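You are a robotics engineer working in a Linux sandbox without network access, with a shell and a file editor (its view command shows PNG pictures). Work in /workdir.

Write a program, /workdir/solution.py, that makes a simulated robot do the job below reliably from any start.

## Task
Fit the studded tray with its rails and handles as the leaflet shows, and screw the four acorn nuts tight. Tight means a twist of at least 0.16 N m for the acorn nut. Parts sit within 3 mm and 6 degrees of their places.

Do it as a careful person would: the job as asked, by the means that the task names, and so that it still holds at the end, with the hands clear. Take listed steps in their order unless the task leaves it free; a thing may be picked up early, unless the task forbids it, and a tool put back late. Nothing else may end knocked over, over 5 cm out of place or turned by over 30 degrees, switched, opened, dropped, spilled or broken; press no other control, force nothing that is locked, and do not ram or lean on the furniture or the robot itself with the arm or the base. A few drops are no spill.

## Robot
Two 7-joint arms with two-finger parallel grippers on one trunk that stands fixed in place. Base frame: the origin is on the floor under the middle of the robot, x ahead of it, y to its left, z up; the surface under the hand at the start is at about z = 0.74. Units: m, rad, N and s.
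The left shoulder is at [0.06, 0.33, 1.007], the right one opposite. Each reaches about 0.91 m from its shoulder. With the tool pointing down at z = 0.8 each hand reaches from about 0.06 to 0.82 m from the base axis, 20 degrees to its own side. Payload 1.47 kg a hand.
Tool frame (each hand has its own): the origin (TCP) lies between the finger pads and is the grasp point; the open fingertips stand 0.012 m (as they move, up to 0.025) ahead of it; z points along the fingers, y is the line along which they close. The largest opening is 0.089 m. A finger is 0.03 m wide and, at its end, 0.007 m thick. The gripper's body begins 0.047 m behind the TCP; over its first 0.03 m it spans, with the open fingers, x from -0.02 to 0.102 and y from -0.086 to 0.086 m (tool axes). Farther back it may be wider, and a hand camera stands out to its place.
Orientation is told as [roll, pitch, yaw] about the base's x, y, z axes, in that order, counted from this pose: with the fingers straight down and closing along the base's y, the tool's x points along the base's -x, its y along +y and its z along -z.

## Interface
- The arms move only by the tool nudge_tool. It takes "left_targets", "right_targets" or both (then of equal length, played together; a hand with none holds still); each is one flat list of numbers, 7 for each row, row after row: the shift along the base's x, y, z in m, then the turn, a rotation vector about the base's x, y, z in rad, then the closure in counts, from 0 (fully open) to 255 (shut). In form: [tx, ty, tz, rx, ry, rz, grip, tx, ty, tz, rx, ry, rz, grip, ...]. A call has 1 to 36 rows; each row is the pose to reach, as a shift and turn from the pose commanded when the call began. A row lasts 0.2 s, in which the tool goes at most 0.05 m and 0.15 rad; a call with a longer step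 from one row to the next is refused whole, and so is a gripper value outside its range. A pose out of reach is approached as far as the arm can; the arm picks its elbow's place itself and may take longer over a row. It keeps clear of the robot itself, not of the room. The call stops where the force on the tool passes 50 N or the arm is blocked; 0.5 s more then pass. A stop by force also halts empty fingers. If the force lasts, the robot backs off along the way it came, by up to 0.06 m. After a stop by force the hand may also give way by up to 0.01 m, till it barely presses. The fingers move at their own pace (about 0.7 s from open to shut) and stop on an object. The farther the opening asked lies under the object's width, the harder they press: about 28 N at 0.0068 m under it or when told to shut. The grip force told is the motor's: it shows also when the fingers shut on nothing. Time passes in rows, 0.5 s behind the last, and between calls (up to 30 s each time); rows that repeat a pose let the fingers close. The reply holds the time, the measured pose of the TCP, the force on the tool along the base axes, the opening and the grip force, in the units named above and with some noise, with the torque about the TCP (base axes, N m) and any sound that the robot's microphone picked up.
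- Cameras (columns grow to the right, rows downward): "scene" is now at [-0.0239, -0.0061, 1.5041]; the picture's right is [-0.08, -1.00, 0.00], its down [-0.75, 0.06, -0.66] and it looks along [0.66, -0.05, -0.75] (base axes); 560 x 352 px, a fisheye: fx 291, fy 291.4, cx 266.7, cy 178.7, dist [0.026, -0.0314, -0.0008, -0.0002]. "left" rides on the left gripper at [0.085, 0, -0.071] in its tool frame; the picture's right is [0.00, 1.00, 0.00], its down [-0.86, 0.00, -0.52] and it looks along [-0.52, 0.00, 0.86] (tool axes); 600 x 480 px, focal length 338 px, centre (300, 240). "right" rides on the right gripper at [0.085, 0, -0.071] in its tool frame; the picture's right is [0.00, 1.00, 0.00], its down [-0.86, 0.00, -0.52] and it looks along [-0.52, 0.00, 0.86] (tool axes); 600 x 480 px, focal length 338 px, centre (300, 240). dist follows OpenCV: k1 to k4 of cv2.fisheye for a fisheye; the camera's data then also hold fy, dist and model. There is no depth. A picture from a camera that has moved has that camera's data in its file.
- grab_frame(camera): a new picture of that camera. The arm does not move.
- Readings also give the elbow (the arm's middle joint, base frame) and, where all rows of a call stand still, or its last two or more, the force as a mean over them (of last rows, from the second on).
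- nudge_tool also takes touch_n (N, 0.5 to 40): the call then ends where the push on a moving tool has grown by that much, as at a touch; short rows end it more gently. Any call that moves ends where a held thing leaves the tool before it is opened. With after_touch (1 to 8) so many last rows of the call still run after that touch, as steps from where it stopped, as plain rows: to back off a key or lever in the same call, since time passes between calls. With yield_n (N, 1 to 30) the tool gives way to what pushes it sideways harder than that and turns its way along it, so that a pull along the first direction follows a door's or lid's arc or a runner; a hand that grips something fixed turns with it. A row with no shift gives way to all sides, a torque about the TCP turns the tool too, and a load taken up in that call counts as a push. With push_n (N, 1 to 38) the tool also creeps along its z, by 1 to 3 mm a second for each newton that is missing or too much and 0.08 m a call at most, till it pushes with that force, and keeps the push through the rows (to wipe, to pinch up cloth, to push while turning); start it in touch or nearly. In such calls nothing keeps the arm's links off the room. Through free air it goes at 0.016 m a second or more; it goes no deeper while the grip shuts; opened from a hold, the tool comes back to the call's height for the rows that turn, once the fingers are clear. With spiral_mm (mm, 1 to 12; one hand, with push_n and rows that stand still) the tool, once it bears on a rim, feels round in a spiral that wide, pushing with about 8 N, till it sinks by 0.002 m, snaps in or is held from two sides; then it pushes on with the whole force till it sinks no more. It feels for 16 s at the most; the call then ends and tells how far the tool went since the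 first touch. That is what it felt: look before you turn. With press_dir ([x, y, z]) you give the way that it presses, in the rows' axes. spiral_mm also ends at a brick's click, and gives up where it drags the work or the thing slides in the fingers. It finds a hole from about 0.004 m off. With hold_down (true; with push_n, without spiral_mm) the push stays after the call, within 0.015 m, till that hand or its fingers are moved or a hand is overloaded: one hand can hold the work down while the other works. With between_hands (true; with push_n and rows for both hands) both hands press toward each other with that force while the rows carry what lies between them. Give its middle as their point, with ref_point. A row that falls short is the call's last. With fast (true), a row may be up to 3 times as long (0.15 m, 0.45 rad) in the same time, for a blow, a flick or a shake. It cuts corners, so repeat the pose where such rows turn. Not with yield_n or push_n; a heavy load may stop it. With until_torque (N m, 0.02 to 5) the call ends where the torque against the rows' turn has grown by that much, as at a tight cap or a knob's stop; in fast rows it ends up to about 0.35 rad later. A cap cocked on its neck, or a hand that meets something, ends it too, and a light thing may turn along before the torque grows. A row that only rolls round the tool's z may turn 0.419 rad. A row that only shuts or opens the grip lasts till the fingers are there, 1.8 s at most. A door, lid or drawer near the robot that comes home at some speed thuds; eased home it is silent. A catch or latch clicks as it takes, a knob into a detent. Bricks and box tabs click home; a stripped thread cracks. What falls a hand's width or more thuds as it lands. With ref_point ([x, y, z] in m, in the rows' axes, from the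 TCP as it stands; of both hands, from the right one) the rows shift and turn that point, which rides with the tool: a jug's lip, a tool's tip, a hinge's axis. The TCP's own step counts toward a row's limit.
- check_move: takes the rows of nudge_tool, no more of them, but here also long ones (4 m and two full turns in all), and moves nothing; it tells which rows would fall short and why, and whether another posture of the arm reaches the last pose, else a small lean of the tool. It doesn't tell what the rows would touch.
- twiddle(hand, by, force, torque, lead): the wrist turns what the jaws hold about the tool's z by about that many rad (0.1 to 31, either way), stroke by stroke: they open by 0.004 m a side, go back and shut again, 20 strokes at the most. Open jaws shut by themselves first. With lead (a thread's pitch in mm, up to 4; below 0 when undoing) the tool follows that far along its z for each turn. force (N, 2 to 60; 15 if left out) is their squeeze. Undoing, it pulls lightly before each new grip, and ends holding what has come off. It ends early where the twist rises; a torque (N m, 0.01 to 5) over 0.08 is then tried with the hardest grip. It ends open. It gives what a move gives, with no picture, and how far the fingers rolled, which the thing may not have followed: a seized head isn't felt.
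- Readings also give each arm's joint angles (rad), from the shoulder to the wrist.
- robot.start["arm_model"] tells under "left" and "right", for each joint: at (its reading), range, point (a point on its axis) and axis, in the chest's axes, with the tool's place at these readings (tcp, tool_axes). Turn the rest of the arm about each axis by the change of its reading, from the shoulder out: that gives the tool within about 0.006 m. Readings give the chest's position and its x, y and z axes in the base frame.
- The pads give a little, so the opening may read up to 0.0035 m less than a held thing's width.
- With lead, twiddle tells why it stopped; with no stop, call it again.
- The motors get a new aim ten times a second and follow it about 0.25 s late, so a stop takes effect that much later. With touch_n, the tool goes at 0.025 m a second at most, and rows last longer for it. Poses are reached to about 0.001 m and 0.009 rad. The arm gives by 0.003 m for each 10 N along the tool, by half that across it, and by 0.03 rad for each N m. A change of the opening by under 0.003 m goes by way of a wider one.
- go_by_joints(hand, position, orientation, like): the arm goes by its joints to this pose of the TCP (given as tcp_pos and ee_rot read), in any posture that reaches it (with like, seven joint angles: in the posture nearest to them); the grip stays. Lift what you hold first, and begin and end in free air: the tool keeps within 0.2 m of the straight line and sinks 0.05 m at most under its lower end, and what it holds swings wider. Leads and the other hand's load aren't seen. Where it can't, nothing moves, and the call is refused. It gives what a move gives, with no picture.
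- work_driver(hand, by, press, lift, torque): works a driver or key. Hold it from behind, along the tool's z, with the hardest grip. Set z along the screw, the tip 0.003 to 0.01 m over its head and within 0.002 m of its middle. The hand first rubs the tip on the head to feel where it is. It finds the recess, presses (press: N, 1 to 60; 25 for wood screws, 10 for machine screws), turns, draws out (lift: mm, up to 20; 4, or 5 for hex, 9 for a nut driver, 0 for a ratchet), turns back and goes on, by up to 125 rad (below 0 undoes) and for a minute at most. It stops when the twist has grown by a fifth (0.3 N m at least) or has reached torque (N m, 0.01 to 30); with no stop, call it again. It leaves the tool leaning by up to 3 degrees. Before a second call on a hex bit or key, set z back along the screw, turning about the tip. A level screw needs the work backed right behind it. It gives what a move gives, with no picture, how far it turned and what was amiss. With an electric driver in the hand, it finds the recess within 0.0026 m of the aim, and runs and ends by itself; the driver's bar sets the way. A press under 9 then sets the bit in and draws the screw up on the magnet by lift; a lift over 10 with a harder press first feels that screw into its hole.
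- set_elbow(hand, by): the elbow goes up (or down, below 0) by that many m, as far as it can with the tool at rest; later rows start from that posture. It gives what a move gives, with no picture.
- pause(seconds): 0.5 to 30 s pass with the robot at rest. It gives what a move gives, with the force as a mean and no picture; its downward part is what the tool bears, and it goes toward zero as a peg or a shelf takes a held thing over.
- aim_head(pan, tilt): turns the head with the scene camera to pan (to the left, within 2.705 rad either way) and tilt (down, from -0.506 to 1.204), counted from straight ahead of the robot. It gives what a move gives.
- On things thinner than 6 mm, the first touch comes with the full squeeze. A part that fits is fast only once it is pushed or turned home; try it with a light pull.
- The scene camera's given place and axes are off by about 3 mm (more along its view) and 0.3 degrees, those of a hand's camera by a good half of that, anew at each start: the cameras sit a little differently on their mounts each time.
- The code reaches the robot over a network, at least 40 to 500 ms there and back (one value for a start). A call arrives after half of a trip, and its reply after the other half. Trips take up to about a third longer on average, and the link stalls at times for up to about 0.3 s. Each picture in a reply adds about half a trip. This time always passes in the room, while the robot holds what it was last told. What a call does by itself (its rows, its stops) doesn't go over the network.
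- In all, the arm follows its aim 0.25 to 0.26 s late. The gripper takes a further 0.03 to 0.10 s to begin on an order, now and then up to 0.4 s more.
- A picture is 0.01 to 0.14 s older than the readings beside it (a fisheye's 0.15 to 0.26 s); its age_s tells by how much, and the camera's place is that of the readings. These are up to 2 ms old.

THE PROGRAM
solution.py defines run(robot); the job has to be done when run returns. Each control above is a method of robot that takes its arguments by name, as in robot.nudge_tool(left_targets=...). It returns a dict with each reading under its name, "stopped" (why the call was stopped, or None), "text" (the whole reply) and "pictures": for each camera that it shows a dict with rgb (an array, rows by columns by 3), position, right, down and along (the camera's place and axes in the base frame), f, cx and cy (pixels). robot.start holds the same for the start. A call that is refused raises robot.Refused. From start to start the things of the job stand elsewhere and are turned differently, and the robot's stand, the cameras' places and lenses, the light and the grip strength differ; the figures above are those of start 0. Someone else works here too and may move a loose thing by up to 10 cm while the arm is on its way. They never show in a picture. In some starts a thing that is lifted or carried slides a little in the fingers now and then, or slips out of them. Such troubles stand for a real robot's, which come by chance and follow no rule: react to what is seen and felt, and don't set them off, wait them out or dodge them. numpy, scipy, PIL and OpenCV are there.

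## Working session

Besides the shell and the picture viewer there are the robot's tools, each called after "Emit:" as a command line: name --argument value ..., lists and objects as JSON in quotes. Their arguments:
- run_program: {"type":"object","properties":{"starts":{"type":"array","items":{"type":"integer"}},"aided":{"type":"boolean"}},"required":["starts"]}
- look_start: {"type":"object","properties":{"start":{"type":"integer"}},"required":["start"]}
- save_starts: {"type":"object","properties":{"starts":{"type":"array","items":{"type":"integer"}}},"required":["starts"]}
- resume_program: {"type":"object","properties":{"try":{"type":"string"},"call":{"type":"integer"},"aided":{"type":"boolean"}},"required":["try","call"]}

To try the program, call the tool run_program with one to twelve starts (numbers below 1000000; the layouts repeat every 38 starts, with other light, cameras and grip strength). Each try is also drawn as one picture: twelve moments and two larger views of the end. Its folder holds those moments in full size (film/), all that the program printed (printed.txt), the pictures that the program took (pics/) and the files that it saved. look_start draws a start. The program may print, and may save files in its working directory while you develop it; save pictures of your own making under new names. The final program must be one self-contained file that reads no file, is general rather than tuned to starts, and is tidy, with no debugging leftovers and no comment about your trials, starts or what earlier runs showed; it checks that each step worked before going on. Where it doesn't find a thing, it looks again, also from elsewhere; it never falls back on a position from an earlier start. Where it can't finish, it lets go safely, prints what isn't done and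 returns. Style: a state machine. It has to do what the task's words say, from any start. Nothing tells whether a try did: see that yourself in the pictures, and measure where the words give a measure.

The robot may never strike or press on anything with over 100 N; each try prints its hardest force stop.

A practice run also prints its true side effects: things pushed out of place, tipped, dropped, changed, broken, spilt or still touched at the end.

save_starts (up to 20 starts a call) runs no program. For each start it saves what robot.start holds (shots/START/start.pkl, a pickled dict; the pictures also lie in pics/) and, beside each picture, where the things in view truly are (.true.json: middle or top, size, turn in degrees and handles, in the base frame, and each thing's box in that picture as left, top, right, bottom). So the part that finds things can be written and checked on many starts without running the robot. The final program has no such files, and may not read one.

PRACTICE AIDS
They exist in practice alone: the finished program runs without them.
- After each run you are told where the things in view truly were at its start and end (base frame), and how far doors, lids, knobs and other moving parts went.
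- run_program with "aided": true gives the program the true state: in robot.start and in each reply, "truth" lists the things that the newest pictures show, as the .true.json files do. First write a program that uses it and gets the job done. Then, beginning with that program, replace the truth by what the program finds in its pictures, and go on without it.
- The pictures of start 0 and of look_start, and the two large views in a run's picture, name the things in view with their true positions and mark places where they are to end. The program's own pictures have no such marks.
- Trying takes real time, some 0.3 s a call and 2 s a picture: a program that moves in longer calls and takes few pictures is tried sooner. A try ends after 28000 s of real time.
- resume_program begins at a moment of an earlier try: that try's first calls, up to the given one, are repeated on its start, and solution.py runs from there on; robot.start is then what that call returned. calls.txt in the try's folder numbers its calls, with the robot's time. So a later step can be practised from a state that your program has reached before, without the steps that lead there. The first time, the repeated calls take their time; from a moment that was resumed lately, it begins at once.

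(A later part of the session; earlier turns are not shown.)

Emit:
run_program --starts '[44,46,48,50,52,53,64,70,47,74,57,58]' --aided true

```text
start 44: the program ran to its end; ended at 2015 s after 998 calls; force stops 0; side effects: none; picture: runs/021_start44/film.png
truly, at the start (base frame, m): studded tray middle [0.554, 0.041, 0.784], turned -15.0 degrees; brass baluster middle [0.544, 0.329, 0.766], turned 70.0 degrees; brass baluster middle [0.418, 0.32, 0.754], turned 146.0 degrees; brass baluster middle [0.543, 0.285, 0.766], turned -1.0 degrees; brass baluster middle [0.578, 0.195, 0.766], turned 116.0 degrees; side rail middle [0.737, 0.047, 0.764], turned -90.0 degrees; arched handle middle [0.589, 0.237, 0.777], turned 0.0 degrees; side rail middle [0.781, 0.047, 0.764], turned -90.0 degrees; arched handle middle [0.586, -0.192, 0.776], turned -80.0 degrees; acorn nut middle [0.516, -0.252, 0.767], turned 82.0 degrees; acorn nut middle [0.741, -0.292, 0.752], turned -78.0 degrees; acorn nut middle [0.443, -0.217, 0.767], turned 24.0 degrees; acorn nut middle [0.714, -0.142, 0.767], turned -157.0 degrees; green work board middle [0.619, 0.047, 0.75], turned -90.0 degrees; tumbler middle [0.675, -0.332, 0.769], turned -90.0 degrees
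truly, at the end (base frame, m): studded tray middle [0.578, 0.025, 0.784], turned -8.0 degrees; brass baluster middle [0.469, 0.112, 0.777], turned 160.0 degrees; brass baluster middle [0.449, -0.03, 0.777], turned 93.0 degrees; brass baluster middle [0.687, -0.063, 0.777], turned 168.0 degrees; side rail middle [0.587, 0.095, 0.795], turned 172.0 degrees; arched handle middle [0.459, 0.041, 0.824], turned -98.0 degrees; side rail middle [0.568, -0.047, 0.795], turned 172.0 degrees; arched handle middle [0.696, 0.009, 0.824], turned -98.0 degrees; acorn nut middle [0.706, 0.079, 0.822], turned -105.0 degrees; acorn nut middle [0.469, 0.112, 0.822], turned 128.0 degrees; acorn nut middle [0.687, -0.063, 0.822], turned 142.0 degrees; acorn nut middle [0.449, -0.03, 0.822], turned 140.0 degrees; brown carton left bottom flap middle [0.488, -0.64, 0.748], turned to 0.0 degrees (shut 90.0, open 0.0); brown carton front bottom flap middle [0.484, -0.67, 0.742], turned to 0.0 degrees (shut 90.0, open 0.0); brown carton left wall middle [0.565, -0.64, 0.748], turned to 2.0 degrees (shut 90.0, open 0.0); tumbler middle [0.675, -0.494, 0.769], turned -90.0 degrees
truly, parts that move: brown carton left bottom flap turns from 90 (shut) to 0 (open) degrees: 0 at the start, 0 to 0 on the way, 0 at the end; brown carton front bottom flap turns from 90 (shut) to 0 (open) degrees: 0 at the start, 0 to 0 on the way, 0 at the end; brown carton left wall turns from 90 (shut) to 0 (open) degrees: 2 at the start, 2 to 2 on the way, 2 at the end; brown carton left top flap turns from 90 (shut) to 0 (open) degrees: 0 at the start, 0 to 0 on the way, 0 at the end
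pick: the rail has moved
pick: the rail has moved
The tray is done.

start 46: the program ran to its end; ended at 1806 s after 895 calls; force stops 0; side effects: none; picture: runs/021_start46/film.png
truly, at the start (base frame, m): studded tray middle [0.449, 0.085, 0.784], turned -6.0 degrees; brass baluster middle [0.691, 0.302, 0.766], turned 141.0 degrees; brass baluster middle [0.362, 0.287, 0.766], turned -22.0 degrees; brass baluster middle [0.345, 0.379, 0.766], turned -115.0 degrees; brass baluster middle [0.482, 0.449, 0.754], turned -9.0 degrees; side rail middle [0.633, 0.13, 0.764], turned -90.0 degrees; arched handle middle [0.498, 0.294, 0.777], turned -126.0 degrees; side rail middle [0.677, 0.13, 0.764], turned -90.0 degrees; arched handle middle [0.66, -0.182, 0.748], turned -168.0 degrees; acorn nut middle [0.643, -0.11, 0.767], turned -16.0 degrees; acorn nut middle [0.448, -0.072, 0.767], turned -81.0 degrees; acorn nut middle [0.516, -0.096, 0.767], turned 14.0 degrees; acorn nut middle [0.692, -0.061, 0.767], turned 47.0 degrees; green work board middle [0.515, 0.13, 0.75], turned -90.0 degrees; tumbler middle [0.575, -0.232, 0.769], turned -90.0 degrees; tumbler middle [0.659, -0.247, 0.769], turned -104.0 degrees
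truly, at the end (base frame, m): studded tray middle [0.474, 0.09, 0.784], turned -4.0 degrees; brass baluster middle [0.35, 0.026, 0.777], turned -28.0 degrees; brass baluster middle [0.359, 0.17, 0.777], turned 42.0 degrees; brass baluster middle [0.599, 0.154, 0.777], turned 144.0 degrees; brass baluster middle [0.59, 0.01, 0.777], turned 99.0 degrees; side rail middle [0.478, 0.161, 0.795], turned -4.0 degrees; arched handle middle [0.354, 0.096, 0.824], turned -94.0 degrees; side rail middle [0.469, 0.019, 0.795], turned 176.0 degrees; arched handle middle [0.594, 0.082, 0.824], turned -94.0 degrees; acorn nut middle [0.589, 0.01, 0.822], turned 58.0 degrees; acorn nut middle [0.358, 0.169, 0.822], turned -139.0 degrees; acorn nut middle [0.349, 0.025, 0.822], turned 37.0 degrees; acorn nut middle [0.598, 0.154, 0.822], turned -52.0 degrees; brown carton left wall middle [0.465, -0.54, 0.748], turned to 2.0 degrees (shut 90.0, open 0.0); brown carton left bottom flap middle [0.388, -0.54, 0.748], turned to 0.0 degrees (shut 90.0, open 0.0); brown carton left top flap middle [0.543, -0.54, 0.748], turned to 0.0 degrees (shut 90.0, open 0.0)
truly, parts that move: brown carton left wall turns from 90 (shut) to 0 (open) degrees: 2 at the start, 2 to 2 on the way, 2 at the end; brown carton left bottom flap turns from 90 (shut) to 0 (open) degrees: 0 at the start, 0 to 0 on the way, 0 at the end; brown carton left top flap turns from 90 (shut) to 0 (open) degrees: 0 at the start, 0 to 0 on the way, 0 at the end; brown carton front bottom flap turns from 90 (shut) to 0 (open) degrees: 0 at the start, 0 to 0 on the way, 0 at the end; brown carton front top flap turns from 90 (shut) to 0 (open) degrees: 0 at the start, 0 to 0 on the way, 0 at the end
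pick: the nut has moved
choose: no loose nut is in sight
The tray is done.

start 48: the program ran to its end; ended at 1937 s after 877 calls; force stops 0; side effects: none; picture: runs/021_start48/film.png
truly, at the start (base frame, m): studded tray middle [0.493, -0.047, 0.784], turned -94.0 degrees; brass baluster middle [0.501, 0.259, 0.766], turned 17.0 degrees; brass baluster middle [0.419, 0.353, 0.754], turned -138.0 degrees; brass baluster middle [0.359, 0.188, 0.754], turned -46.0 degrees; brass baluster middle [0.427, 0.146, 0.766], turned -32.0 degrees; side rail middle [0.683, 0.03, 0.764], turned -90.0 degrees; arched handle middle [0.486, 0.197, 0.777], turned 179.0 degrees; side rail middle [0.727, 0.03, 0.764], turned -90.0 degrees; arched handle middle [0.709, -0.276, 0.748], turned -163.0 degrees; acorn nut middle [0.363, 0.053, 0.755], turned 54.0 degrees; acorn nut middle [0.439, -0.306, 0.755], turned 177.0 degrees; acorn nut middle [0.366, -0.298, 0.755], turned 148.0 degrees; acorn nut middle [0.506, -0.322, 0.755], turned 160.0 degrees; tumbler middle [0.625, -0.332, 0.769], turned -90.0 degrees; unfinished tray middle [0.775, 0.525, 0.761], turned -150.0 degrees; green work board middle [0.565, 0.03, 0.75], turned -90.0 degrees
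truly, at the end (base frame, m): studded tray middle [0.491, -0.051, 0.784], turned -95.0 degrees; brass baluster middle [0.572, 0.063, 0.777], turned -47.0 degrees; brass baluster middle [0.552, -0.176, 0.777], turned 38.0 degrees; brass baluster middle [0.409, -0.165, 0.777], turned -96.0 degrees; brass baluster middle [0.429, 0.075, 0.777], turned 106.0 degrees; side rail middle [0.419, -0.046, 0.795], turned -95.0 degrees; arched handle middle [0.5, 0.069, 0.824], turned 175.0 degrees; side rail middle [0.562, -0.057, 0.795], turned -95.0 degrees; arched handle middle [0.48, -0.17, 0.824], turned -5.0 degrees; acorn nut middle [0.572, 0.063, 0.822], turned -123.0 degrees; acorn nut middle [0.429, 0.074, 0.822], turned 35.0 degrees; acorn nut middle [0.553, -0.176, 0.822], turned 166.0 degrees; acorn nut middle [0.409, -0.165, 0.822], turned 169.0 degrees; brown carton left bottom flap middle [0.438, -0.64, 0.748], turned to 0.0 degrees (shut 90.0, open 0.0); brown carton left wall middle [0.515, -0.64, 0.748], turned to 2.0 degrees (shut 90.0, open 0.0); brown carton front bottom flap middle [0.434, -0.67, 0.742], turned to 0.0 degrees (shut 90.0, open 0.0)
truly, parts that move: brown carton left bottom flap turns from 90 (shut) to 0 (open) degrees: 0 at the start, 0 to 0 on the way, 0 at the end; brown carton left wall turns from 90 (shut) to 0 (open) degrees: 2 at the start, 2 to 2 on the way, 2 at the end; brown carton front bottom flap turns from 90 (shut) to 0 (open) degrees: 0 at the start, 0 to 0 on the way, 0 at the end
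pick: the fingers did not get the baluster
inspect: the baluster is not where it was
The tray is done.

start 50: the program ran to its end; ended at 2713 s after 1298 calls; force stops 0; side effects: none; picture: runs/021_start50/film.png
truly, at the start (base frame, m): studded tray middle [0.442, -0.075, 0.784], turned -124.0 degrees; brass baluster middle [0.676, 0.174, 0.766], turned 29.0 degrees; brass baluster middle [0.355, 0.121, 0.766], turned 153.0 degrees; brass baluster middle [0.403, 0.174, 0.766], turned -40.0 degrees; brass baluster middle [0.36, 0.258, 0.754], turned 57.0 degrees; side rail middle [0.633, -0.07, 0.764], turned -90.0 degrees; arched handle middle [0.485, 0.12, 0.777], turned 0.0 degrees; side rail middle [0.677, -0.07, 0.764], turned -90.0 degrees; arched handle middle [0.427, -0.36, 0.772], turned -79.0 degrees; acorn nut middle [0.68, -0.243, 0.767], turned 47.0 degrees; acorn nut middle [0.354, -0.414, 0.755], turned -168.0 degrees; acorn nut middle [0.593, -0.404, 0.752], turned 156.0 degrees; acorn nut middle [0.339, -0.278, 0.767], turned 7.0 degrees; green work board middle [0.515, -0.07, 0.75], turned -90.0 degrees; tumbler middle [0.575, -0.432, 0.769], turned -90.0 degrees; tumbler middle [0.575, -0.513, 0.769], turned -90.0 degrees
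truly, at the end (base frame, m): studded tray middle [0.467, -0.073, 0.784], turned -122.0 degrees; brass baluster middle [0.342, -0.137, 0.777], turned 125.0 degrees; brass baluster middle [0.468, 0.067, 0.777], turned -149.0 degrees; brass baluster middle [0.591, -0.009, 0.777], turned 92.0 degrees; brass baluster middle [0.465, -0.213, 0.777], turned 137.0 degrees; side rail middle [0.528, -0.112, 0.795], turned -122.0 degrees; arched handle middle [0.403, -0.175, 0.824], turned 148.0 degrees; side rail middle [0.405, -0.035, 0.795], turned 58.0 degrees; arched handle middle [0.529, 0.029, 0.824], turned 148.0 degrees; acorn nut middle [0.591, -0.009, 0.822], turned 16.0 degrees; acorn nut middle [0.342, -0.137, 0.822], turned -169.0 degrees; acorn nut middle [0.465, -0.213, 0.822], turned 144.0 degrees; acorn nut middle [0.469, 0.067, 0.822], turned 36.0 degrees; tumbler middle [0.575, -0.513, 0.769], turned -90.0 degrees; tumbler middle [0.575, -0.594, 0.769], turned -90.0 degrees; tumbler middle [0.575, -0.434, 0.769], turned -93.0 degrees
truly, parts that move: brown carton left bottom flap turns from 90 (shut) to 0 (open) degrees: 0 at the start, 0 to 0 on the way, 0 at the end
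pick: the nut has moved
carry: the right arm was stopped: stopped in row 2 (right hand): the held thing left the tool; the commanded pose is now the measured one
pick: the nut has moved
screw: the nut does not get tight
pick: the nut has moved
choose: no loose nut is in sight
choose: no hand can get at a nut
choose: no hand can get at a nut
pick: something is in the way of the fingers
pick: something is in the way of the fingers
carry: the right arm was stopped: stopped in row 2 (right hand): the held thing left the tool; the commanded pose is now the measured one
The tray is done.

start 52: the program ran to its end; ended at 1909 s after 952 calls; force stops 0; side effects: none; picture: runs/021_start52/film.png
truly, at the start (base frame, m): studded tray middle [0.58, -0.072, 0.784], turned -108.0 degrees; brass baluster middle [0.74, 0.137, 0.766], turned -175.0 degrees; brass baluster middle [0.736, -0.099, 0.766], turned -16.0 degrees; brass baluster middle [0.542, 0.222, 0.766], turned -129.0 degrees; brass baluster middle [0.516, 0.146, 0.766], turned -164.0 degrees; side rail middle [0.783, -0.07, 0.764], turned -90.0 degrees; arched handle middle [0.635, 0.12, 0.777], turned 0.0 degrees; side rail middle [0.827, -0.07, 0.764], turned -90.0 degrees; arched handle middle [0.635, -0.26, 0.777], turned 0.0 degrees; acorn nut middle [0.577, -0.314, 0.767], turned -78.0 degrees; acorn nut middle [0.616, -0.423, 0.755], turned -2.0 degrees; acorn nut middle [0.49, -0.405, 0.752], turned 0.0 degrees; acorn nut middle [0.716, -0.306, 0.767], turned 77.0 degrees
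truly, at the end (base frame, m): studded tray middle [0.598, -0.066, 0.784], turned -105.0 degrees; brass baluster middle [0.56, 0.069, 0.777], turned -63.0 degrees; brass baluster middle [0.699, 0.031, 0.777], turned -63.0 degrees; brass baluster middle [0.497, -0.163, 0.777], turned 156.0 degrees; brass baluster middle [0.636, -0.2, 0.777], turned 82.0 degrees; side rail middle [0.667, -0.085, 0.795], turned -105.0 degrees; arched handle middle [0.635, 0.12, 0.777], turned 0.0 degrees; side rail middle [0.865, -0.07, 0.744], turned -90.0 degrees; arched handle middle [0.635, -0.26, 0.777], turned 0.0 degrees; acorn nut middle [0.577, -0.314, 0.767], turned -78.0 degrees; acorn nut middle [0.616, -0.423, 0.755], turned -2.0 degrees; acorn nut middle [0.49, -0.405, 0.752], turned 0.0 degrees; acorn nut middle [0.716, -0.306, 0.767], turned 77.0 degrees; wing nut middle [0.503, 0.675, 0.753], turned -90.0 degrees; brown carton left bottom flap middle [0.538, -0.74, 0.748], turned to 0.0 degrees (shut 90.0, open 0.0); clamp strap middle [0.503, 0.77, 0.746], turned -90.0 degrees
truly, parts that move: brown carton left bottom flap turns from 90 (shut) to 0 (open) degrees: 0 at the start, 0 to 0 on the way, 0 at the end; brown carton front bottom flap turns from 90 (shut) to 0 (open) degrees: 0 at the start, 0 to 0 on the way, 0 at the end; brown carton left wall turns from 90 (shut) to 0 (open) degrees: 2 at the start, 2 to 2 on the way, 2 at the end
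carry: the left arm was stopped: stopped in row 1 (left hand): the held thing left the tool; the commanded pose is now the measured one
carry: the right arm was stopped: stopped in row 21 (right hand): the held thing left the tool; the commanded pose is now the measured one
carry: the right arm was stopped: stopped in row 1 (right hand): the held thing left the tool; the commanded pose is now the measured one
choose: no hand can get at a rail
choose: no hand can get at a rail
choose: no hand can get at a rail
choose: no hand can get at a rail
choose: no hand can get at a rail
choose: no hand can get at a rail
choose: no hand can get at a rail
choose: no hand can get at a rail
choose: no hand can get at a rail
choose: no hand can get at a rail
choose: no hand can get at a rail
choose: no hand can get at a rail
choose: no hand can get at a rail
choose: no hand can get at a rail
Not done: 1 x rail, 2 x handle, 4 x nut

start 53: the program ran to its end; ended at 2208 s after 934 calls; force stops 0; side effects: none; picture: runs/021_start53/film.png
truly, at the start (base frame, m): studded tray middle [0.395, 0.004, 0.784], turned 9.0 degrees; brass baluster middle [0.402, 0.311, 0.766], turned 39.0 degrees; brass baluster middle [0.571, 0.274, 0.766], turned 21.0 degrees; brass baluster middle [0.598, 0.2, 0.766], turned -159.0 degrees; brass baluster middle [0.644, 0.246, 0.766], turned -44.0 degrees; side rail middle [0.583, 0.03, 0.764], turned -90.0 degrees; arched handle middle [0.406, 0.227, 0.777], turned 0.0 degrees; side rail middle [0.627, 0.03, 0.764], turned -90.0 degrees; arched handle middle [0.406, -0.155, 0.777], turned 180.0 degrees; acorn nut middle [0.593, -0.169, 0.767], turned 158.0 degrees; acorn nut middle [0.352, -0.204, 0.767], turned 114.0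 degrees; acorn nut middle [0.468, -0.291, 0.755], turned 79.0 degrees; acorn nut middle [0.423, -0.283, 0.755], turned 63.0 degrees; green work board middle [0.465, 0.03, 0.75], turned -90.0 degrees; tumbler middle [0.525, -0.332, 0.769], turned -90.0 degrees; tumbler middle [0.606, -0.332, 0.769], turned -90.0 degrees
truly, at the end (base frame, m): studded tray middle [0.418, 0.009, 0.784], turned 4.0 degrees; brass baluster middle [0.543, -0.055, 0.777], turned 163.0 degrees; brass baluster middle [0.303, -0.072, 0.777], turned -147.0 degrees; brass baluster middle [0.293, 0.073, 0.777], turned 18.0 degrees; brass baluster middle [0.533, 0.089, 0.777], turned -115.0 degrees; side rail middle [0.412, 0.081, 0.795], turned -176.0 degrees; arched handle middle [0.537, 0.018, 0.824], turned -86.0 degrees; side rail middle [0.424, -0.062, 0.795], turned 4.0 degrees; arched handle middle [0.299, 0.001, 0.824], turned -86.0 degrees; acorn nut middle [0.543, -0.054, 0.822], turned -90.0 degrees; acorn nut middle [0.304, -0.071, 0.822], turned 136.0 degrees; acorn nut middle [0.533, 0.09, 0.822], turned -94.0 degrees; acorn nut middle [0.294, 0.072, 0.822], turned -106.0 degrees; tumbler middle [0.525, -0.494, 0.769], turned -90.0 degrees; shipping label middle [0.643, -0.62, 0.815], turned -90.0 degrees; brown carton left top flap middle [0.493, -0.64, 0.748], turned to 0.0 degrees (shut 90.0, open 0.0)
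truly, parts that move: brown carton left top flap turns from 90 (shut) to 0 (open) degrees: 0 at the start, 0 to 0 on the way, 0 at the end; brown carton left wall turns from 90 (shut) to 0 (open) degrees: 2 at the start, 2 to 2 on the way, 2 at the end
carry: the left arm was stopped: stopped in row 11 (left hand): the held thing left the tool; the commanded pose is now the measured one
screw: the nut does not get tight
The tray is done.

start 64: the program ran to its end; ended at 1758 s after 864 calls; force stops 0; side effects: none; picture: runs/021_start64/film.png
truly, at the start (base frame, m): studded tray middle [0.373, 0.034, 0.784], turned 73.0 degrees; brass baluster middle [0.316, 0.325, 0.766], turned 4.0 degrees; brass baluster middle [0.399, 0.316, 0.766], turned 38.0 degrees; brass baluster middle [0.548, 0.142, 0.766], turned 57.0 degrees; brass baluster middle [0.633, 0.238, 0.766], turned 12.0 degrees; side rail middle [0.583, 0.03, 0.764], turned -90.0 degrees; arched handle middle [0.435, 0.22, 0.777], turned 0.0 degrees; side rail middle [0.627, 0.03, 0.764], turned -90.0 degrees; arched handle middle [0.435, -0.16, 0.777], turned 0.0 degrees; acorn nut middle [0.554, -0.252, 0.767], turned 109.0 degrees; acorn nut middle [0.385, -0.283, 0.755], turned -45.0 degrees; acorn nut middle [0.444, -0.253, 0.767], turned -123.0 degrees; acorn nut middle [0.577, -0.161, 0.767], turned 108.0 degrees; tumbler middle [0.525, -0.332, 0.769], turned -90.0 degrees; green work board middle [0.465, 0.03, 0.75], turned -90.0 degrees; tumbler middle [0.606, -0.332, 0.769], turned -90.0 degrees
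truly, at the end (base frame, m): studded tray middle [0.395, 0.037, 0.784], turned 76.0 degrees; brass baluster middle [0.353, 0.17, 0.777], turned -55.0 degrees; brass baluster middle [0.297, -0.063, 0.777], turned 17.0 degrees; brass baluster middle [0.437, -0.097, 0.777], turned 21.0 degrees; brass baluster middle [0.492, 0.136, 0.777], turned 89.0 degrees; side rail middle [0.325, 0.053, 0.795], turned 76.0 degrees; arched handle middle [0.423, 0.154, 0.824], turned -14.0 degrees; side rail middle [0.465, 0.02, 0.795], turned 76.0 degrees; arched handle middle [0.367, -0.079, 0.824], turned -14.0 degrees; acorn nut middle [0.353, 0.171, 0.822], turned 179.0 degrees; acorn nut middle [0.297, -0.063, 0.822], turned 41.0 degrees; acorn nut middle [0.436, -0.096, 0.822], turned -166.0 degrees; acorn nut middle [0.493, 0.137, 0.822], turned 138.0 degrees; tumbler middle [0.525, -0.494, 0.769], turned -90.0 degrees; shipping label middle [0.643, -0.62, 0.815], turned -90.0 degrees; brown carton left top flap middle [0.493, -0.64, 0.748], turned to 0.0 degrees (shut 90.0, open 0.0)
truly, parts that move: brown carton left top flap turns from 90 (shut) to 0 (open) degrees: 0 at the start, 0 to 0 on the way, 0 at the end; brown carton left wall turns from 90 (shut) to 0 (open) degrees: 2 at the start, 2 to 2 on the way, 2 at the end
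pick: the nut has moved
choose: no loose nut is in sight
The tray is done.

start 70: the program ran to its end; ended at 1793 s after 895 calls; force stops 0; side effects: none; picture: runs/021_start70/film.png
truly, at the start (base frame, m): studded tray middle [0.435, 0.08, 0.784], turned -90.0 degrees; brass baluster middle [0.32, 0.185, 0.766], turned -94.0 degrees; brass baluster middle [0.666, 0.26, 0.749], turned -90.0 degrees; brass baluster middle [0.259, 0.382, 0.754], turned -87.0 degrees; brass baluster middle [0.34, 0.304, 0.766], turned -11.0 degrees; side rail middle [0.583, 0.08, 0.764], turned -90.0 degrees; arched handle middle [0.435, 0.27, 0.777], turned 0.0 degrees; side rail middle [0.627, 0.08, 0.764], turned -90.0 degrees; arched handle middle [0.418, -0.148, 0.777], turned 33.0 degrees; acorn nut middle [0.317, 0.041, 0.767], turned -65.0 degrees; acorn nut middle [0.497, -0.233, 0.755], turned -6.0 degrees; acorn nut middle [0.3, -0.028, 0.767], turned 29.0 degrees; acorn nut middle [0.374, -0.242, 0.755], turned -106.0 degrees; green work board middle [0.465, 0.08, 0.75], turned -90.0 degrees; tumbler middle [0.525, -0.282, 0.769], turned -90.0 degrees; tumbler middle [0.606, -0.282, 0.769], turned -90.0 degrees
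truly, at the end (base frame, m): studded tray middle [0.434, 0.077, 0.784], turned -90.0 degrees; brass baluster middle [0.507, -0.044, 0.777], turned 10.0 degrees; brass baluster middle [0.362, 0.196, 0.777], turned -117.0 degrees; brass baluster middle [0.362, -0.044, 0.777], turned 86.0 degrees; side rail middle [0.362, 0.078, 0.795], turned -90.0 degrees; arched handle middle [0.434, -0.043, 0.824], turned 0.0 degrees; side rail middle [0.506, 0.076, 0.795], turned -90.0 degrees; arched handle middle [0.435, 0.197, 0.824], turned 0.0 degrees; acorn nut middle [0.506, -0.043, 0.822], turned 132.0 degrees; acorn nut middle [0.362, -0.043, 0.822], turned -49.0 degrees; acorn nut middle [0.363, 0.197, 0.822], turned -3.0 degrees; acorn nut middle [0.507, 0.197, 0.822], turned -7.0 degrees; shipping label middle [0.643, -0.57, 0.815], turned -90.0 degrees; brown carton left top flap middle [0.492, -0.59, 0.748], turned to 0.0 degrees (shut 90.0, open 0.0); brown carton left wall middle [0.415, -0.59, 0.748], turned to 2.0 degrees (shut 90.0, open 0.0); tumbler middle [0.525, -0.444, 0.769], turned -90.0 degrees
truly, parts that move: brown carton left top flap turns from 90 (shut) to 0 (open) degrees: 0 at the start, 0 to 0 on the way, 0 at the end; brown carton left wall turns from 90 (shut) to 0 (open) degrees: 2 at the start, 2 to 2 on the way, 2 at the end
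screw: the nut does not get tight
The tray is done.

start 47: the program ran to its end; ended at 1799 s after 839 calls; force stops 0; side effects: none; picture: runs/021_start47/film.png
truly, at the start (base frame, m): studded tray middle [0.585, 0.13, 0.784], turned -90.0 degrees; brass baluster middle [0.716, 0.295, 0.766], turned 137.0 degrees; brass baluster middle [0.48, 0.339, 0.766], turned -26.0 degrees; brass baluster middle [0.497, 0.464, 0.754], turned 134.0 degrees; brass baluster middle [0.413, 0.288, 0.749], turned -91.0 degrees; side rail middle [0.733, 0.13, 0.764], turned -90.0 degrees; arched handle middle [0.585, 0.32, 0.777], turned 0.0 degrees; side rail middle [0.777, 0.13, 0.764], turned -90.0 degrees; arched handle middle [0.8, -0.12, 0.772], turned -2.0 degrees; acorn nut middle [0.457, -0.148, 0.767], turned 163.0 degrees; acorn nut middle [0.517, -0.2, 0.755], turned 155.0 degrees; acorn nut middle [0.438, -0.099, 0.767], turned 174.0 degrees; acorn nut middle [0.684, -0.07, 0.767], turned -25.0 degrees; green work board middle [0.615, 0.13, 0.75], turned -90.0 degrees
truly, at the end (base frame, m): studded tray middle [0.585, 0.129, 0.784], turned -90.0 degrees; brass baluster middle [0.656, 0.249, 0.777], turned 79.0 degrees; brass baluster middle [0.513, 0.248, 0.777], turned 74.0 degrees; side rail middle [0.513, 0.128, 0.795], turned -90.0 degrees; arched handle middle [0.586, 0.009, 0.824], turned 0.0 degrees; side rail middle [0.657, 0.129, 0.795], turned 90.0 degrees; arched handle middle [0.584, 0.248, 0.824], turned 0.0 degrees; acorn nut middle [0.512, 0.249, 0.822], turned 153.0 degrees; acorn nut middle [0.658, 0.009, 0.822], turned 56.0 degrees; acorn nut middle [0.656, 0.249, 0.822], turned 160.0 degrees; acorn nut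 middle [0.514, 0.009, 0.822], turned -22.0 degrees; brown carton left bottom flap middle [0.488, -0.54, 0.748], turned to 0.0 degrees (shut 90.0, open 0.0); brown carton front bottom flap middle [0.484, -0.57, 0.742], turned to 0.0 degrees (shut 90.0, open 0.0); brown carton left wall middle [0.565, -0.54, 0.748], turned to 2.0 degrees (shut 90.0, open 0.0); brown carton back bottom flap middle [0.484, -0.71, 0.751], turned to 0.0 degrees (shut 90.0, open 0.0); brown carton left top flap middle [0.643, -0.54, 0.748], turned to 0.0 degrees (shut 90.0, open 0.0)
truly, parts that move: brown carton left bottom flap turns from 90 (shut) to 0 (open) degrees: 0 at the start, 0 to 0 on the way, 0 at the end; brown carton front bottom flap turns from 90 (shut) to 0 (open) degrees: 0 at the start, 0 to 0 on the way, 0 at the end; brown carton left wall turns from 90 (shut) to 0 (open) degrees: 2 at the start, 2 to 2 on the way, 2 at the end; brown carton back bottom flap turns from 90 (shut) to 0 (open) degrees: 0 at the start, 0 to 0 on the way, 0 at the end; brown carton left top flap turns from 90 (shut) to 0 (open) degrees: 0 at the start, 0 to 0 on the way, 0 at the end
The tray is done.

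start 74: the program ran to its end; ended at 2731 s after 1248 calls; force stops 0; side effects: none; picture: runs/021_start74/film.png
truly, at the start (base frame, m): studded tray middle [0.585, -0.02, 0.784], turned -90.0 degrees; brass baluster middle [0.775, 0.195, 0.766], turned -86.0 degrees; brass baluster middle [0.45, 0.301, 0.754], turned 87.0 degrees; brass baluster middle [0.473, 0.149, 0.766], turned 143.0 degrees; brass baluster middle [0.481, 0.21, 0.766], turned 145.0 degrees; side rail middle [0.733, -0.02, 0.764], turned -90.0 degrees; arched handle middle [0.609, 0.163, 0.777], turned 176.0 degrees; side rail middle [0.777, -0.02, 0.764], turned -90.0 degrees; arched handle middle [0.641, -0.235, 0.777], turned 26.0 degrees; acorn nut middle [0.408, -0.287, 0.752], turned 71.0 degrees; acorn nut middle [0.443, -0.174, 0.767], turned -155.0 degrees; acorn nut middle [0.438, -0.04, 0.767], turned 118.0 degrees; acorn nut middle [0.641, -0.38, 0.752], turned 95.0 degrees; tumbler middle [0.675, -0.382, 0.769], turned -90.0 degrees; tumbler middle [0.675, -0.463, 0.769], turned -90.0 degrees; tumbler middle [0.756, -0.382, 0.769], turned -90.0 degrees
truly, at the end (base frame, m): studded tray middle [0.583, -0.02, 0.784], turned -90.0 degrees; brass baluster middle [0.511, -0.141, 0.777], turned 73.0 degrees; brass baluster middle [0.511, 0.099, 0.777], turned 132.0 degrees; brass baluster middle [0.655, 0.099, 0.777], turned -30.0 degrees; brass baluster middle [0.654, -0.14, 0.777], turned -169.0 degrees; side rail middle [0.511, -0.02, 0.795], turned -90.0 degrees; arched handle middle [0.582, -0.141, 0.824], turned 0.0 degrees; side rail middle [0.655, -0.021, 0.795], turned -90.0 degrees; arched handle middle [0.583, 0.099, 0.824], turned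 180.0 degrees; acorn nut middle [0.511, -0.14, 0.822], turned -71.0 degrees; acorn nut middle [0.655, 0.1, 0.822], turned -9.0 degrees; acorn nut middle [0.511, 0.1, 0.822], turned -139.0 degrees; acorn nut middle [0.641, -0.38, 0.752], turned 95.0 degrees; brown carton left bottom flap middle [0.488, -0.69, 0.748], turned to 0.0 degrees (shut 90.0, open 0.0); brown carton left wall middle [0.565, -0.69, 0.748], turned to 2.0 degrees (shut 90.0, open 0.0); wing nut middle [0.453, 0.725, 0.753], turned -90.0 degrees
truly, parts that move: brown carton left bottom flap turns from 90 (shut) to 0 (open) degrees: 0 at the start, 0 to 0 on the way, 0 at the end; brown carton left wall turns from 90 (shut) to 0 (open) degrees: 2 at the start, 2 to 2 on the way, 2 at the end; brown carton front bottom flap turns from 90 (shut) to 0 (open) degrees: 0 at the start, 0 to 0 on the way, 0 at the end
pick: the baluster has moved
inspect: the baluster is not where it was
choose: no loose baluster is in sight
pick: the rail has moved
inspect: the rail is not where it was
screw: the nut does not get tight
inspect: the nut is not where it was
choose: no hand can get at a nut
choose: no hand can get at a nut
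inspect: the nut is not where it was
choose: no hand can get at a nut
choose: no hand can get at a nut
choose: no hand can get at a nut
choose: no hand can get at a nut
choose: no hand can get at a nut
choose: no hand can get at a nut
choose: no hand can get at a nut
choose: no hand can get at a nut
Not done: 1 x nut

start 57: the program ran to its end; ended at 1791 s after 897 calls; force stops 0; side effects: none; picture: runs/021_start57/film.png
truly, at the start (base frame, m): studded tray middle [0.635, 0.08, 0.784], turned -90.0 degrees; brass baluster middle [0.519, 0.003, 0.766], turned -88.0 degrees; brass baluster middle [0.567, 0.349, 0.766], turned 33.0 degrees; brass baluster middle [0.723, 0.327, 0.766], turned 37.0 degrees; brass baluster middle [0.472, 0.238, 0.754], turned -134.0 degrees; side rail middle [0.783, 0.08, 0.764], turned -90.0 degrees; arched handle middle [0.701, 0.261, 0.777], turned -164.0 degrees; side rail middle [0.827, 0.08, 0.764], turned -90.0 degrees; arched handle middle [0.635, -0.11, 0.777], turned 0.0 degrees; acorn nut middle [0.514, -0.212, 0.767], turned 87.0 degrees; acorn nut middle [0.822, -0.158, 0.767], turned 117.0 degrees; acorn nut middle [0.619, -0.25, 0.755], turned 176.0 degrees; acorn nut middle [0.693, -0.155, 0.767], turned -48.0 degrees; green work board middle [0.665, 0.08, 0.75], turned -90.0 degrees; tumbler middle [0.725, -0.282, 0.769], turned -90.0 degrees
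truly, at the end (base frame, m): studded tray middle [0.632, 0.078, 0.784], turned -91.0 degrees; brass baluster middle [0.558, -0.041, 0.777], turned 8.0 degrees; brass baluster middle [0.706, 0.196, 0.777], turned -46.0 degrees; brass baluster middle [0.562, 0.198, 0.777], turned -44.0 degrees; side rail middle [0.56, 0.078, 0.795], turned 89.0 degrees; arched handle middle [0.633, 0.197, 0.824], turned 179.0 degrees; side rail middle [0.704, 0.077, 0.795], turned -91.0 degrees; arched handle middle [0.63, -0.042, 0.824], turned -1.0 degrees; acorn nut middle [0.561, 0.199, 0.822], turned -94.0 degrees; acorn nut middle [0.702, -0.043, 0.822], turned 108.0 degrees; acorn nut middle [0.705, 0.197, 0.822], turned -105.0 degrees; acorn nut middle [0.558, -0.041, 0.822], turned -147.0 degrees; brown carton left bottom flap middle [0.538, -0.59, 0.748], turned to 0.0 degrees (shut 90.0, open 0.0); brown carton front bottom flap middle [0.534, -0.62, 0.742], turned to 0.0 degrees (shut 90.0, open 0.0); brown carton left wall middle [0.615, -0.59, 0.748], turned to 2.0 degrees (shut 90.0, open 0.0); brown carton back bottom flap middle [0.534, -0.76, 0.751], turned to 0.0 degrees (shut 90.0, open 0.0)
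truly, parts that move: brown carton left bottom flap turns from 90 (shut) to 0 (open) degrees: 0 at the start, 0 to 0 on the way, 0 at the end; brown carton front bottom flap turns from 90 (shut) to 0 (open) degrees: 0 at the start, 0 to 0 on the way, 0 at the end; brown carton left wall turns from 90 (shut) to 0 (open) degrees: 2 at the start, 2 to 2 on the way, 2 at the end; brown carton back bottom flap turns from 90 (shut) to 0 (open) degrees: 0 at the start, 0 to 0 on the way, 0 at the end; brown carton left top flap turns from 90 (shut) to 0 (open) degrees: 0 at the start, 0 to 0 on the way, 0 at the end; brown carton back wall turns from 90 (shut) to 0 (open) degrees: 178 at the start, 178 to 178 on the way, 178 at the end
pick: the baluster has moved
inspect: the baluster is not where it was
The tray is done.

start 58: the program ran to its end; ended at 1652 s after 792 calls; force stops 0; side effects: none; picture: runs/021_start58/film.png
truly, at the start (base frame, m): studded tray middle [0.637, 0.025, 0.784], turned -89.0 degrees; brass baluster middle [0.484, 0.286, 0.766], turned -169.0 degrees; brass baluster middle [0.503, 0.25, 0.766], turned 78.0 degrees; brass baluster middle [0.475, 0.178, 0.754], turned -6.0 degrees; brass baluster middle [0.679, 0.195, 0.766], turned -89.0 degrees; side rail middle [0.785, 0.028, 0.764], turned -89.0 degrees; arched handle middle [0.561, 0.384, 0.765], turned -153.0 degrees; side rail middle [0.829, 0.029, 0.764], turned -89.0 degrees; arched handle middle [0.641, -0.165, 0.777], turned 1.0 degrees; acorn nut middle [0.657, -0.227, 0.767], turned 120.0 degrees; acorn nut middle [0.596, -0.294, 0.755], turned 142.0 degrees; acorn nut middle [0.519, -0.147, 0.767], turned 159.0 degrees; acorn nut middle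 [0.471, -0.103, 0.755], turned 25.0 degrees; green work board middle [0.667, 0.025, 0.75], turned -89.0 degrees; tumbler middle [0.725, -0.332, 0.769], turned -90.0 degrees
truly, at the end (base frame, m): studded tray middle [0.637, 0.025, 0.784], turned -89.0 degrees; brass baluster middle [0.567, -0.097, 0.777], turned 57.0 degrees; brass baluster middle [0.562, 0.143, 0.777], turned -138.0 degrees; brass baluster middle [0.713, -0.094, 0.777], turned -50.0 degrees; brass baluster middle [0.706, 0.147, 0.777], turned 77.0 degrees; side rail middle [0.781, 0.034, 0.764], turned -73.0 degrees; arched handle middle [0.561, 0.384, 0.765], turned -153.0 degrees; side rail middle [0.565, 0.022, 0.795], turned -89.0 degrees; arched handle middle [0.641, -0.165, 0.777], turned 1.0 degrees; acorn nut middle [0.657, -0.227, 0.767], turned 120.0 degrees; acorn nut middle [0.596, -0.294, 0.755], turned 142.0 degrees; acorn nut middle [0.519, -0.147, 0.767], turned 159.0 degrees; acorn nut middle [0.471, -0.103, 0.755], turned 25.0 degrees; brown carton left bottom flap middle [0.538, -0.64, 0.748], turned to 0.0 degrees (shut 90.0, open 0.0); brown carton front bottom flap middle [0.534, -0.67, 0.742], turned to 0.0 degrees (shut 90.0, open 0.0); brown carton left wall middle [0.615, -0.64, 0.748], turned to 2.0 degrees (shut 90.0, open 0.0)
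truly, parts that move: brown carton left bottom flap turns from 90 (shut) to 0 (open) degrees: 0 at the start, 0 to 0 on the way, 0 at the end; brown carton front bottom flap turns from 90 (shut) to 0 (open) degrees: 0 at the start, 0 to 0 on the way, 0 at the end; brown carton left wall turns from 90 (shut) to 0 (open) degrees: 2 at the start, 2 to 2 on the way, 2 at the end; brown carton left top flap turns from 90 (shut) to 0 (open) degrees: 0 at the start, 0 to 0 on the way, 0 at the end
carry: the left arm was stopped: stopped in row 9 (left hand): the held thing left the tool; the commanded pose is now the measured one
choose: no loose rail is in sight
choose: no loose rail is in sight
choose: no loose rail is in sight
choose: no loose rail is in sight
choose: no loose rail is in sight
choose: no loose rail is in sight
choose: no loose rail is in sight
choose: no loose rail is in sight
choose: no loose rail is in sight
choose: no loose rail is in sight
choose: no loose rail is in sight
choose: no loose rail is in sight
choose: no loose rail is in sight
choose: no loose rail is in sight
Not done: 1 x rail, 2 x handle, 4 x nut
```

```bash
cd /workdir; for s in 53 70; do echo "=== $s"; grep -B32 -m1 'does not get tight' runs/021_start$s/log.txt | grep stroke | sed -e 's/  */ /g' | awk '{print $2,$3,$(NF-2),$(NF-1)}' | tr '\n' ';'; echo;  grep -A22 -m1 'does not get tight' runs/021_start$s/log.txt | grep stroke | sed -e 's/  */ /g' | cut -c1-110; done; for s in 44 46 48 50 53 64 70 47 74 57; do echo -n "$s: "; awk '/== screw/{if(n)printf "%d ", l; n=1} /stroke [0-9]/{l=$2} END{printf "%d", l}' runs/021_start$s/log.txt; grep -h gripped runs/021_start$s/log.txt | awk '{s+=$NF;n++} END{print "   grip",s/n}'; done
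```

```text
=== 53
0 -0.60 0.04] 0.0246;10 -0.60 0.01] 0.0249;20 -0.61 -0.02] 0.0246;30 -0.61 0.03] 0.0247;31 -0.60 0.18] 0.0244;32 -0.00 0.16] 0.0244;33 0.00 0.09] 0.0250;34 0.00 0.01] 0.0245;35 -0.60 0.22] 0.0247;36 0.00 0.11] 0.0248;37 0.00 ] 0.0247;38 0.00 0.15] 0.0250;39 -0.00 0.15] 0.0249;40 -0.00 0.15] 0.0248;41 0.00 ] 0.0249;42 -0.60 0.17] 0.0248;43 -0.00 0.09] 0.0248;44 0.00 0.08] 0.0248;45 -0.60 0.22] 0.0249;46 0.00 0.12] 0.0246;47 0.00 0.14] 0.0249;48 0.00 0.1] 0.0249;49 0.00 0.12] 0.0251;50 -0.00 0.11] 0.0248;51 0.00 0.16] 0.0247;52 0.01 0.15] 0.0248;53 -0.00 0.11] 0.0250;54 0.00 0.15] 0.0249;
 stroke 0 -0.60 [ 0.8 0.5 -0.6] [ 2.3 -0.5 -0.8] [ 0.01 -0.05 0.22] 0.0249 1880.0000 
 stroke 1 -0.00 [0.2 0.7 1.4] [-2.1 -2.4 6.3] [-0.05 0.03 0.17] 0.0249 1886.5000 
 stroke 2 0.01 [0.1 1. 1.4] [0.2 0.7 3.7] [ 0.03 -0.02 0.22] 0.0247 1892.2000 
 stroke 3 0.01 [-0. 1.5 1.5] [1.6 1.9 1.1] [ 0.02 -0.02 0.16] 0.0248 1897.8000 
 stroke 4 0.00 [-0.2 1.2 -1.1] [ 0.1 0.1 -0.4] [-0.01 0. 0.15] 0.0246 1903.0000 
 stroke 5 0.00 [-0.2 0.6 1.3] [-1.9 -1.3 3.5] [-0.04 0.1 0.13] 0.0245 1908.4000 
 stroke 6 0.01 [-0.5 1.8 1.4] [-2.9 -2.6 5.3] [-0.03 0.06 0.18] 0.0248 1913.8000 
 stroke 7 0.00 [-0.5 0.6 1.3] [-2.2 -1.7 2.7] [-0.03 -0.01 0.22] 0.0250 1919.5000 
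=== 70
0 -0.60 0.04] 0.0249;10 -0.61 0.03] 0.0246;20 -0.61 0.01] 0.0250;30 -0.61 0.01] 0.0244;32 -0.60 0.15] 0.0248;33 0.00 0.15] 0.0249;34 0.00 0.11] 0.0250;35 0.00 0.09] 0.0248;36 -0.00 0.16] 0.0248;37 0.00 0.19] 0.0247;38 0.00 0.16] 0.0247;39 0.00 0.09] 0.0246;40 0.00 0.12] 0.0250;41 0.00 ] 0.0247;42 0.00 0.16] 0.0247;43 -0.00 0.14] 0.0248;44 0.01 0.18] 0.0247;45 0.00 ] 0.0248;46 0.00 0.08] 0.0247;47 -0.60 0.18] 0.0241;48 -0.00 0.13] 0.0248;49 0.00 0.15] 0.0249;50 0.00 0.22] 0.0248;51 -0.00 0.13] 0.0249;52 0.00 0.13] 0.0246;53 0.00 0.13] 0.0250;54 0.00 0.17] 0.0244;
 stroke 0 -0.59 [-1.8 1.9 2.1] [-0.1 3.1 2.7] [0.02 0.03 0.22] 0.0245 1502.6000 
 stroke 1 0.00 [ 0.7 -0.1 -0.9] [0.6 0.6 0.1] [-0.03 -0.04 0.14] 0.0250 1507.3000 
 stroke 2 0.00 [ 0.1 0.1 -0.2] [ 1.7 -2.4 0.7] [-0.02 -0.02 0.16] 0.0250 1511.9000 
 stroke 3 0.01 [-0.9 -0.1 -0.2] [-0.3 -0.5 -0.7] [0.01 0.01 0.18] 0.0246 1516.7000 
 stroke 4 -0.00 [ 0.3 -0.2 -0.4] [ 0.9 -1. -0.5] [ 0.08 -0.02 0.12] 0.0247 1522.1000 
 stroke 5 0.01 [-0.7 -0.1 -0.6] [ 0.8 -0.4 0.3] [ 0.01 -0.02 0.14] 0.0248 1527.5000 
 stroke 6 0.00 [-1.1 -0. -0.1] [-1.4 2.8 0.3] [0.03 0.04 0.22] 0.0249 1532.6000 
 stroke 7 0.01 [ 0.7 -0.1 -0.6] [ 0. -0.6 -0.5] [-0.03 0.01 0.19] 0.0248 1537.2000 
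44: 49 36 33 33   grip 27.175
46: 40 33 35 34   grip 25.3538
48: 33 43 33 37   grip 25.25
50: 54 4 38 34 46   grip 21.5
53: 33 38 54 7 33   grip 24.3308
64: 36 34 33 35   grip 27.275
70: 35 35 54 7 35   grip 27.2857
47: 49 45 34 34   grip 27.2462
74: 54 6 34 34   grip 20.6615
57: 34 35 33 37   grip 27.3933
```

```bash
cd /workdir; for s in 52 58 50 53; do echo "=== $s"; grep -B9 -A0 '!!!! carry' runs/021_start$s/log.txt | grep -e plan -e gripped -e '#' -e seen -e '== carry' | sed -e 's/  */ /g' -e 's/stopped in//' -e 's/; the comm.*//' -e 's/0000 / /' | cut -c1-190; done
```

```text
=== 52
 seen baluster 0 0.80 [0.5155 0.1465 0.766 ] err -0.5 0.5 0.0 tilt 0 moved 0.0 3
 plan left 2.32 gap 0.0255 lean [0. 0.] held [ 0. 0. 20.] seat 0 [0.5608 0.0688 0.777 ] 0
 gripped 0.0181 shift [-0.265 0. -0.2201] [-0.6 0. 0.1] 27.2
== carry 328.5000 left
 #155 nudge 331. l [0.5144, 0.1476, 0.8552] F [0.4, 0.3, 0.8] T [0.04, -0.01, -0.01] w 0.0064  row 1 (left hand): the held thing left the tool
 seen baluster 90 0.80 [0.5418 0.1494 0.761 ] err -0.2 0.4 0.0 tilt 90 moved 0.8 3
 plan right 1.11 gap 0.0255 lean [-0.3 0. ] held [-8. 0. 21.5] seat 2 [ 0.6353 -0.2011 0.777 ] 0
 gripped 0.0177 shift [-0.3381 0. 0.257 ] [ 0. -0.6 0.7] 27.2
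== carry 441.6000 right
 #211 nudge 450. r [0.6172, -0.1558, 0.8665] F [0.4, 0.0, -0.1] T [0.01, 0.06, -0.01] w 0.0069  row 21 (right hand): the held thing left the tool
 seen rail 0 0.79 [ 0.827 -0.0696 0.764 ] err -0.0 0.4 0.0 tilt 0 moved 0.2 3
 plan right -0.10 gap 0.0210 lean [0. 0.45] held [ 0. 0. 21.5] seat None [ 0.7405 -0.0975 0.759 ] 22
 gripped 0.0129 shift [ 0.0515 -0. 0.64 ] [0.9 0.1 2.1] 26.6
== carry 847.4000 right
 #437 nudge 849.7000 r [0.8172, -0.0694, 0.8503] F [0.7, -0.3, -1.3] T [0.0, -0.02, 0.0] w 0.0028  row 1 (right hand): the held thing left the tool
=== 58
 seen rail 0 0.76 [0.7853 0.0278 0.764 ] err 0.3 -0.2 0.0 tilt 0 moved 0.7 3
 plan left 2.97 gap 0.0210 lean [ 0. -0.45] held [ 0. 0. 21.5] seat None [0.5105 0.1865 0.759 ] 22
 gripped 0.0128 shift [ 0.6233 -0. 0.6463] [-0.8 0.3 2.4] 27.7
== carry 415.5000 left
 #217 nudge 419.8000 l [0.7235, 0.0589, 0.8836] F [0.8, 0.2, -0.1] T [-0.02, 0.01, -0.06] w 0.0008  row 9 (left hand): the held thing left the tool
=== 50
 seen nut 0 0.85 [ 0.6796 -0.2428 0.767 ] err -0.4 0.2 0.0 tilt 0 moved 0.9 3
 plan right 1.53 gap 0.0330 lean [0. 0.] held [ 0. 0. 19.] seat 9 [ 0.5924 -0.0035 0.824 ] 0
 gripped 0.0249 shift [-0.8313 0. 0.3175] [-0.1 -0.5 0.3] 22.2
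== carry 747.7000 right
 #399 nudge 750.1000 r [0.68, -0.2422, 0.8639] F [-0.4, -0.8, 2.3] T [-0.04, 0.0, 0.01] w 0.0136  row 2 (right hand): the held thing left the tool
 seen nut 0 0.83 [0.4323 0.1793 0.767 ] err -0.7 0.3 0.0 tilt 0 moved 4.4 3
 plan right 3.25 gap 0.0330 lean [0. 0.] held [ 0. 0. 19.] seat 9 [ 0.5896 -0.0093 0.824 ] 0
 gripped 0.0248 shift [ 0.0857 0. -0.2838] [-0.4 -0.7 -0.3] 21.5
== carry 2307.7000 right
 #1115 nudge 2310. r [0.4329, 0.1791, 0.8552] F [0.9, 0.0, 2.1] T [-0.02, 0.05, 0.0] w 0.0136  row 2 (right hand): the held thing left the tool
=== 53
 seen baluster 0 0.84 [0.5974 0.2003 0.766 ] err -0.6 0.3 0.0 tilt 0 moved 0.5 3
 plan left 2.26 gap 0.0255 lean [0. 0.] held [ 0. 0. 20.] seat 3 [0.2948 0.0738 0.777 ] 0
 gripped 0.0182 shift [-0.084 0. -0.4848] [-0.3 0.5 0.1] 25.3
== carry 535.6000 left
 #232 nudge 540.3000 l [0.4216, 0.1274, 0.8637] F [-2.0, -2.5, -0.5] T [0.15, -0.17, 0.02] w 0.0067  row 11 (left hand): the held thing left the tool
```

```bash
cd /workdir; for s in 44 46 50 64 74 57 48; do echo "=== $s"; grep -B6 -A8 -e '!!!! pick the [a-z]* has moved' -e 'did not get' runs/021_start$s/log.txt | grep -e hover\  -e seen -e '!!!!' -e gripped | grep -v kept | sed -e 's/  */ /g' -e 's/pose.*//' | cut -c1-120; done
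```

```text
=== 44
 seen rail 0 0.70 [0.7811 0.0457 0.764 ] err 0.1 -1.3 0.0 tilt 0 moved 2.4 3
 hover 0.67 [ 3.5001 0.9391 -0.3428] 
!!!! pick the rail has moved
 seen rail 0 0.68 [0.782 0.0445 0.764 ] err 1.0 -2.5 0.0 tilt 0 moved 1.5 3
 seen rail 0 0.66 [0.5871 0.1692 0.756 ] err 0.1 -1.8 0.0 tilt 0 moved 2.3 3
 hover 0.77 [2.9926 1.5147 0. ] 
!!!! pick the rail has moved
 seen rail 0 0.67 [0.5868 0.1692 0.756 ] err -0.2 -1.8 0.0 tilt 0 moved 0.3 3
=== 46
 seen nut 0 0.88 [ 0.6928 -0.0606 0.767 ] err 0.8 0.4 0.0 tilt 0 moved 0.8 3
 hover 0.00 [-56.9221 0.3536 0. ] 
!!!! pick the nut has moved
 seen nut 0 0.88 [ 0.4487 -0.0718 0.767 ] err 0.7 0.2 0.0 tilt 0 moved 0.9 3
=== 50
 seen nut 134 0.84 [ 0.5933 -0.4034 0.7517] err 0.3 0.6 -0.3 tilt 134 moved 0.8 3
 hover -0.14 [-55.4319 -6.5624 4.1527] 
!!!! pick the nut has moved
 seen nut 0 0.85 [ 0.6796 -0.2428 0.767 ] err -0.4 0.2 0.0 tilt 0 moved 0.9 3
 seen nut 134 0.87 [ 0.5935 -0.4037 0.7517] err 0.5 0.3 -0.3 tilt 134 moved 1.3 3
 hover -0.29 [-42.3875 -0.1367 2.8776] 
!!!! pick the nut has moved
 seen nut 0 0.85 [ 0.3383 -0.2778 0.767 ] err -0.7 0.2 0.0 tilt 0 moved 0.4 3
 seen nut 134 0.85 [ 0.5932 -0.4035 0.7517] err 0.2 0.5 -0.3 tilt 134 moved 0.4 3
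 hover -0.30 [-43.0637 1.3168 2.8347] 
!!!! pick the nut has moved
 seen nut 134 0.88 [ 0.5931 -0.4038 0.7517] err 0.1 0.2 -0.3 tilt 134 moved 0.3 3
=== 64
 seen nut 0 0.85 [ 0.5543 -0.2537 0.767 ] err 0.3 -1.7 0.0 tilt 0 moved 1.0 3
 hover 0.00 [-56.215 -0.3536 0. ] 
!!!! pick the nut has moved
 seen nut 0 0.86 [ 0.4446 -0.2542 0.767 ] err 0.6 -1.2 0.0 tilt 0 moved 0.5 3
=== 74
 seen baluster 0 0.85 [0.7747 0.1949 0.766 ] err -0.3 -0.1 0.0 tilt 0 moved 0.5 3
 hover 0.00 [ 36.5404 -10.2487 11.3033] 
!!!! pick the baluster has moved
 seen baluster 0 0.84 [0.4724 0.1488 0.766 ] err -0.6 -0.2 0.0 tilt 0 moved 0.5 3
 seen rail 0 0.69 [ 0.733 -0.0204 0.764 ] err 0.0 -0.4 0.0 tilt 0 moved 0.7 3
 hover 0.09 [-0.8253 -0.001 -0.5646] 
!!!! pick the rail has moved
 seen rail 0 0.00 [ 0.7332 -0.0191 0.764 ] err 0.2 0.9 0.0 tilt 0 moved 21.5 3
!!!! inspect the rail is not where it was
=== 57
 seen baluster 0 0.85 [0.5664 0.3486 0.766 ] err -0.6 -0.4 0.0 tilt 0 moved 0.6 3
 hover -0.65 [-42. -5. 0.] 
!!!! pick the baluster has moved
 seen baluster 0 0.86 [0.7225 0.3266 0.766 ] err -0.5 -0.4 0.0 tilt 0 moved 0.6 3
=== 48
 hover 0.81 [-0.4614 -0.1294 0.1427] 
 gripped 0.0072 shift [-0.2102 -0. -1.6359] [0.4 0.2 1.3] 0.1
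!!!! pick the fingers did not get the baluster
 seen baluster 0 0.85 [0.5003 0.2594 0.766 ] err -0.7 0.4 0.0 tilt 0 moved 0.5 3
```

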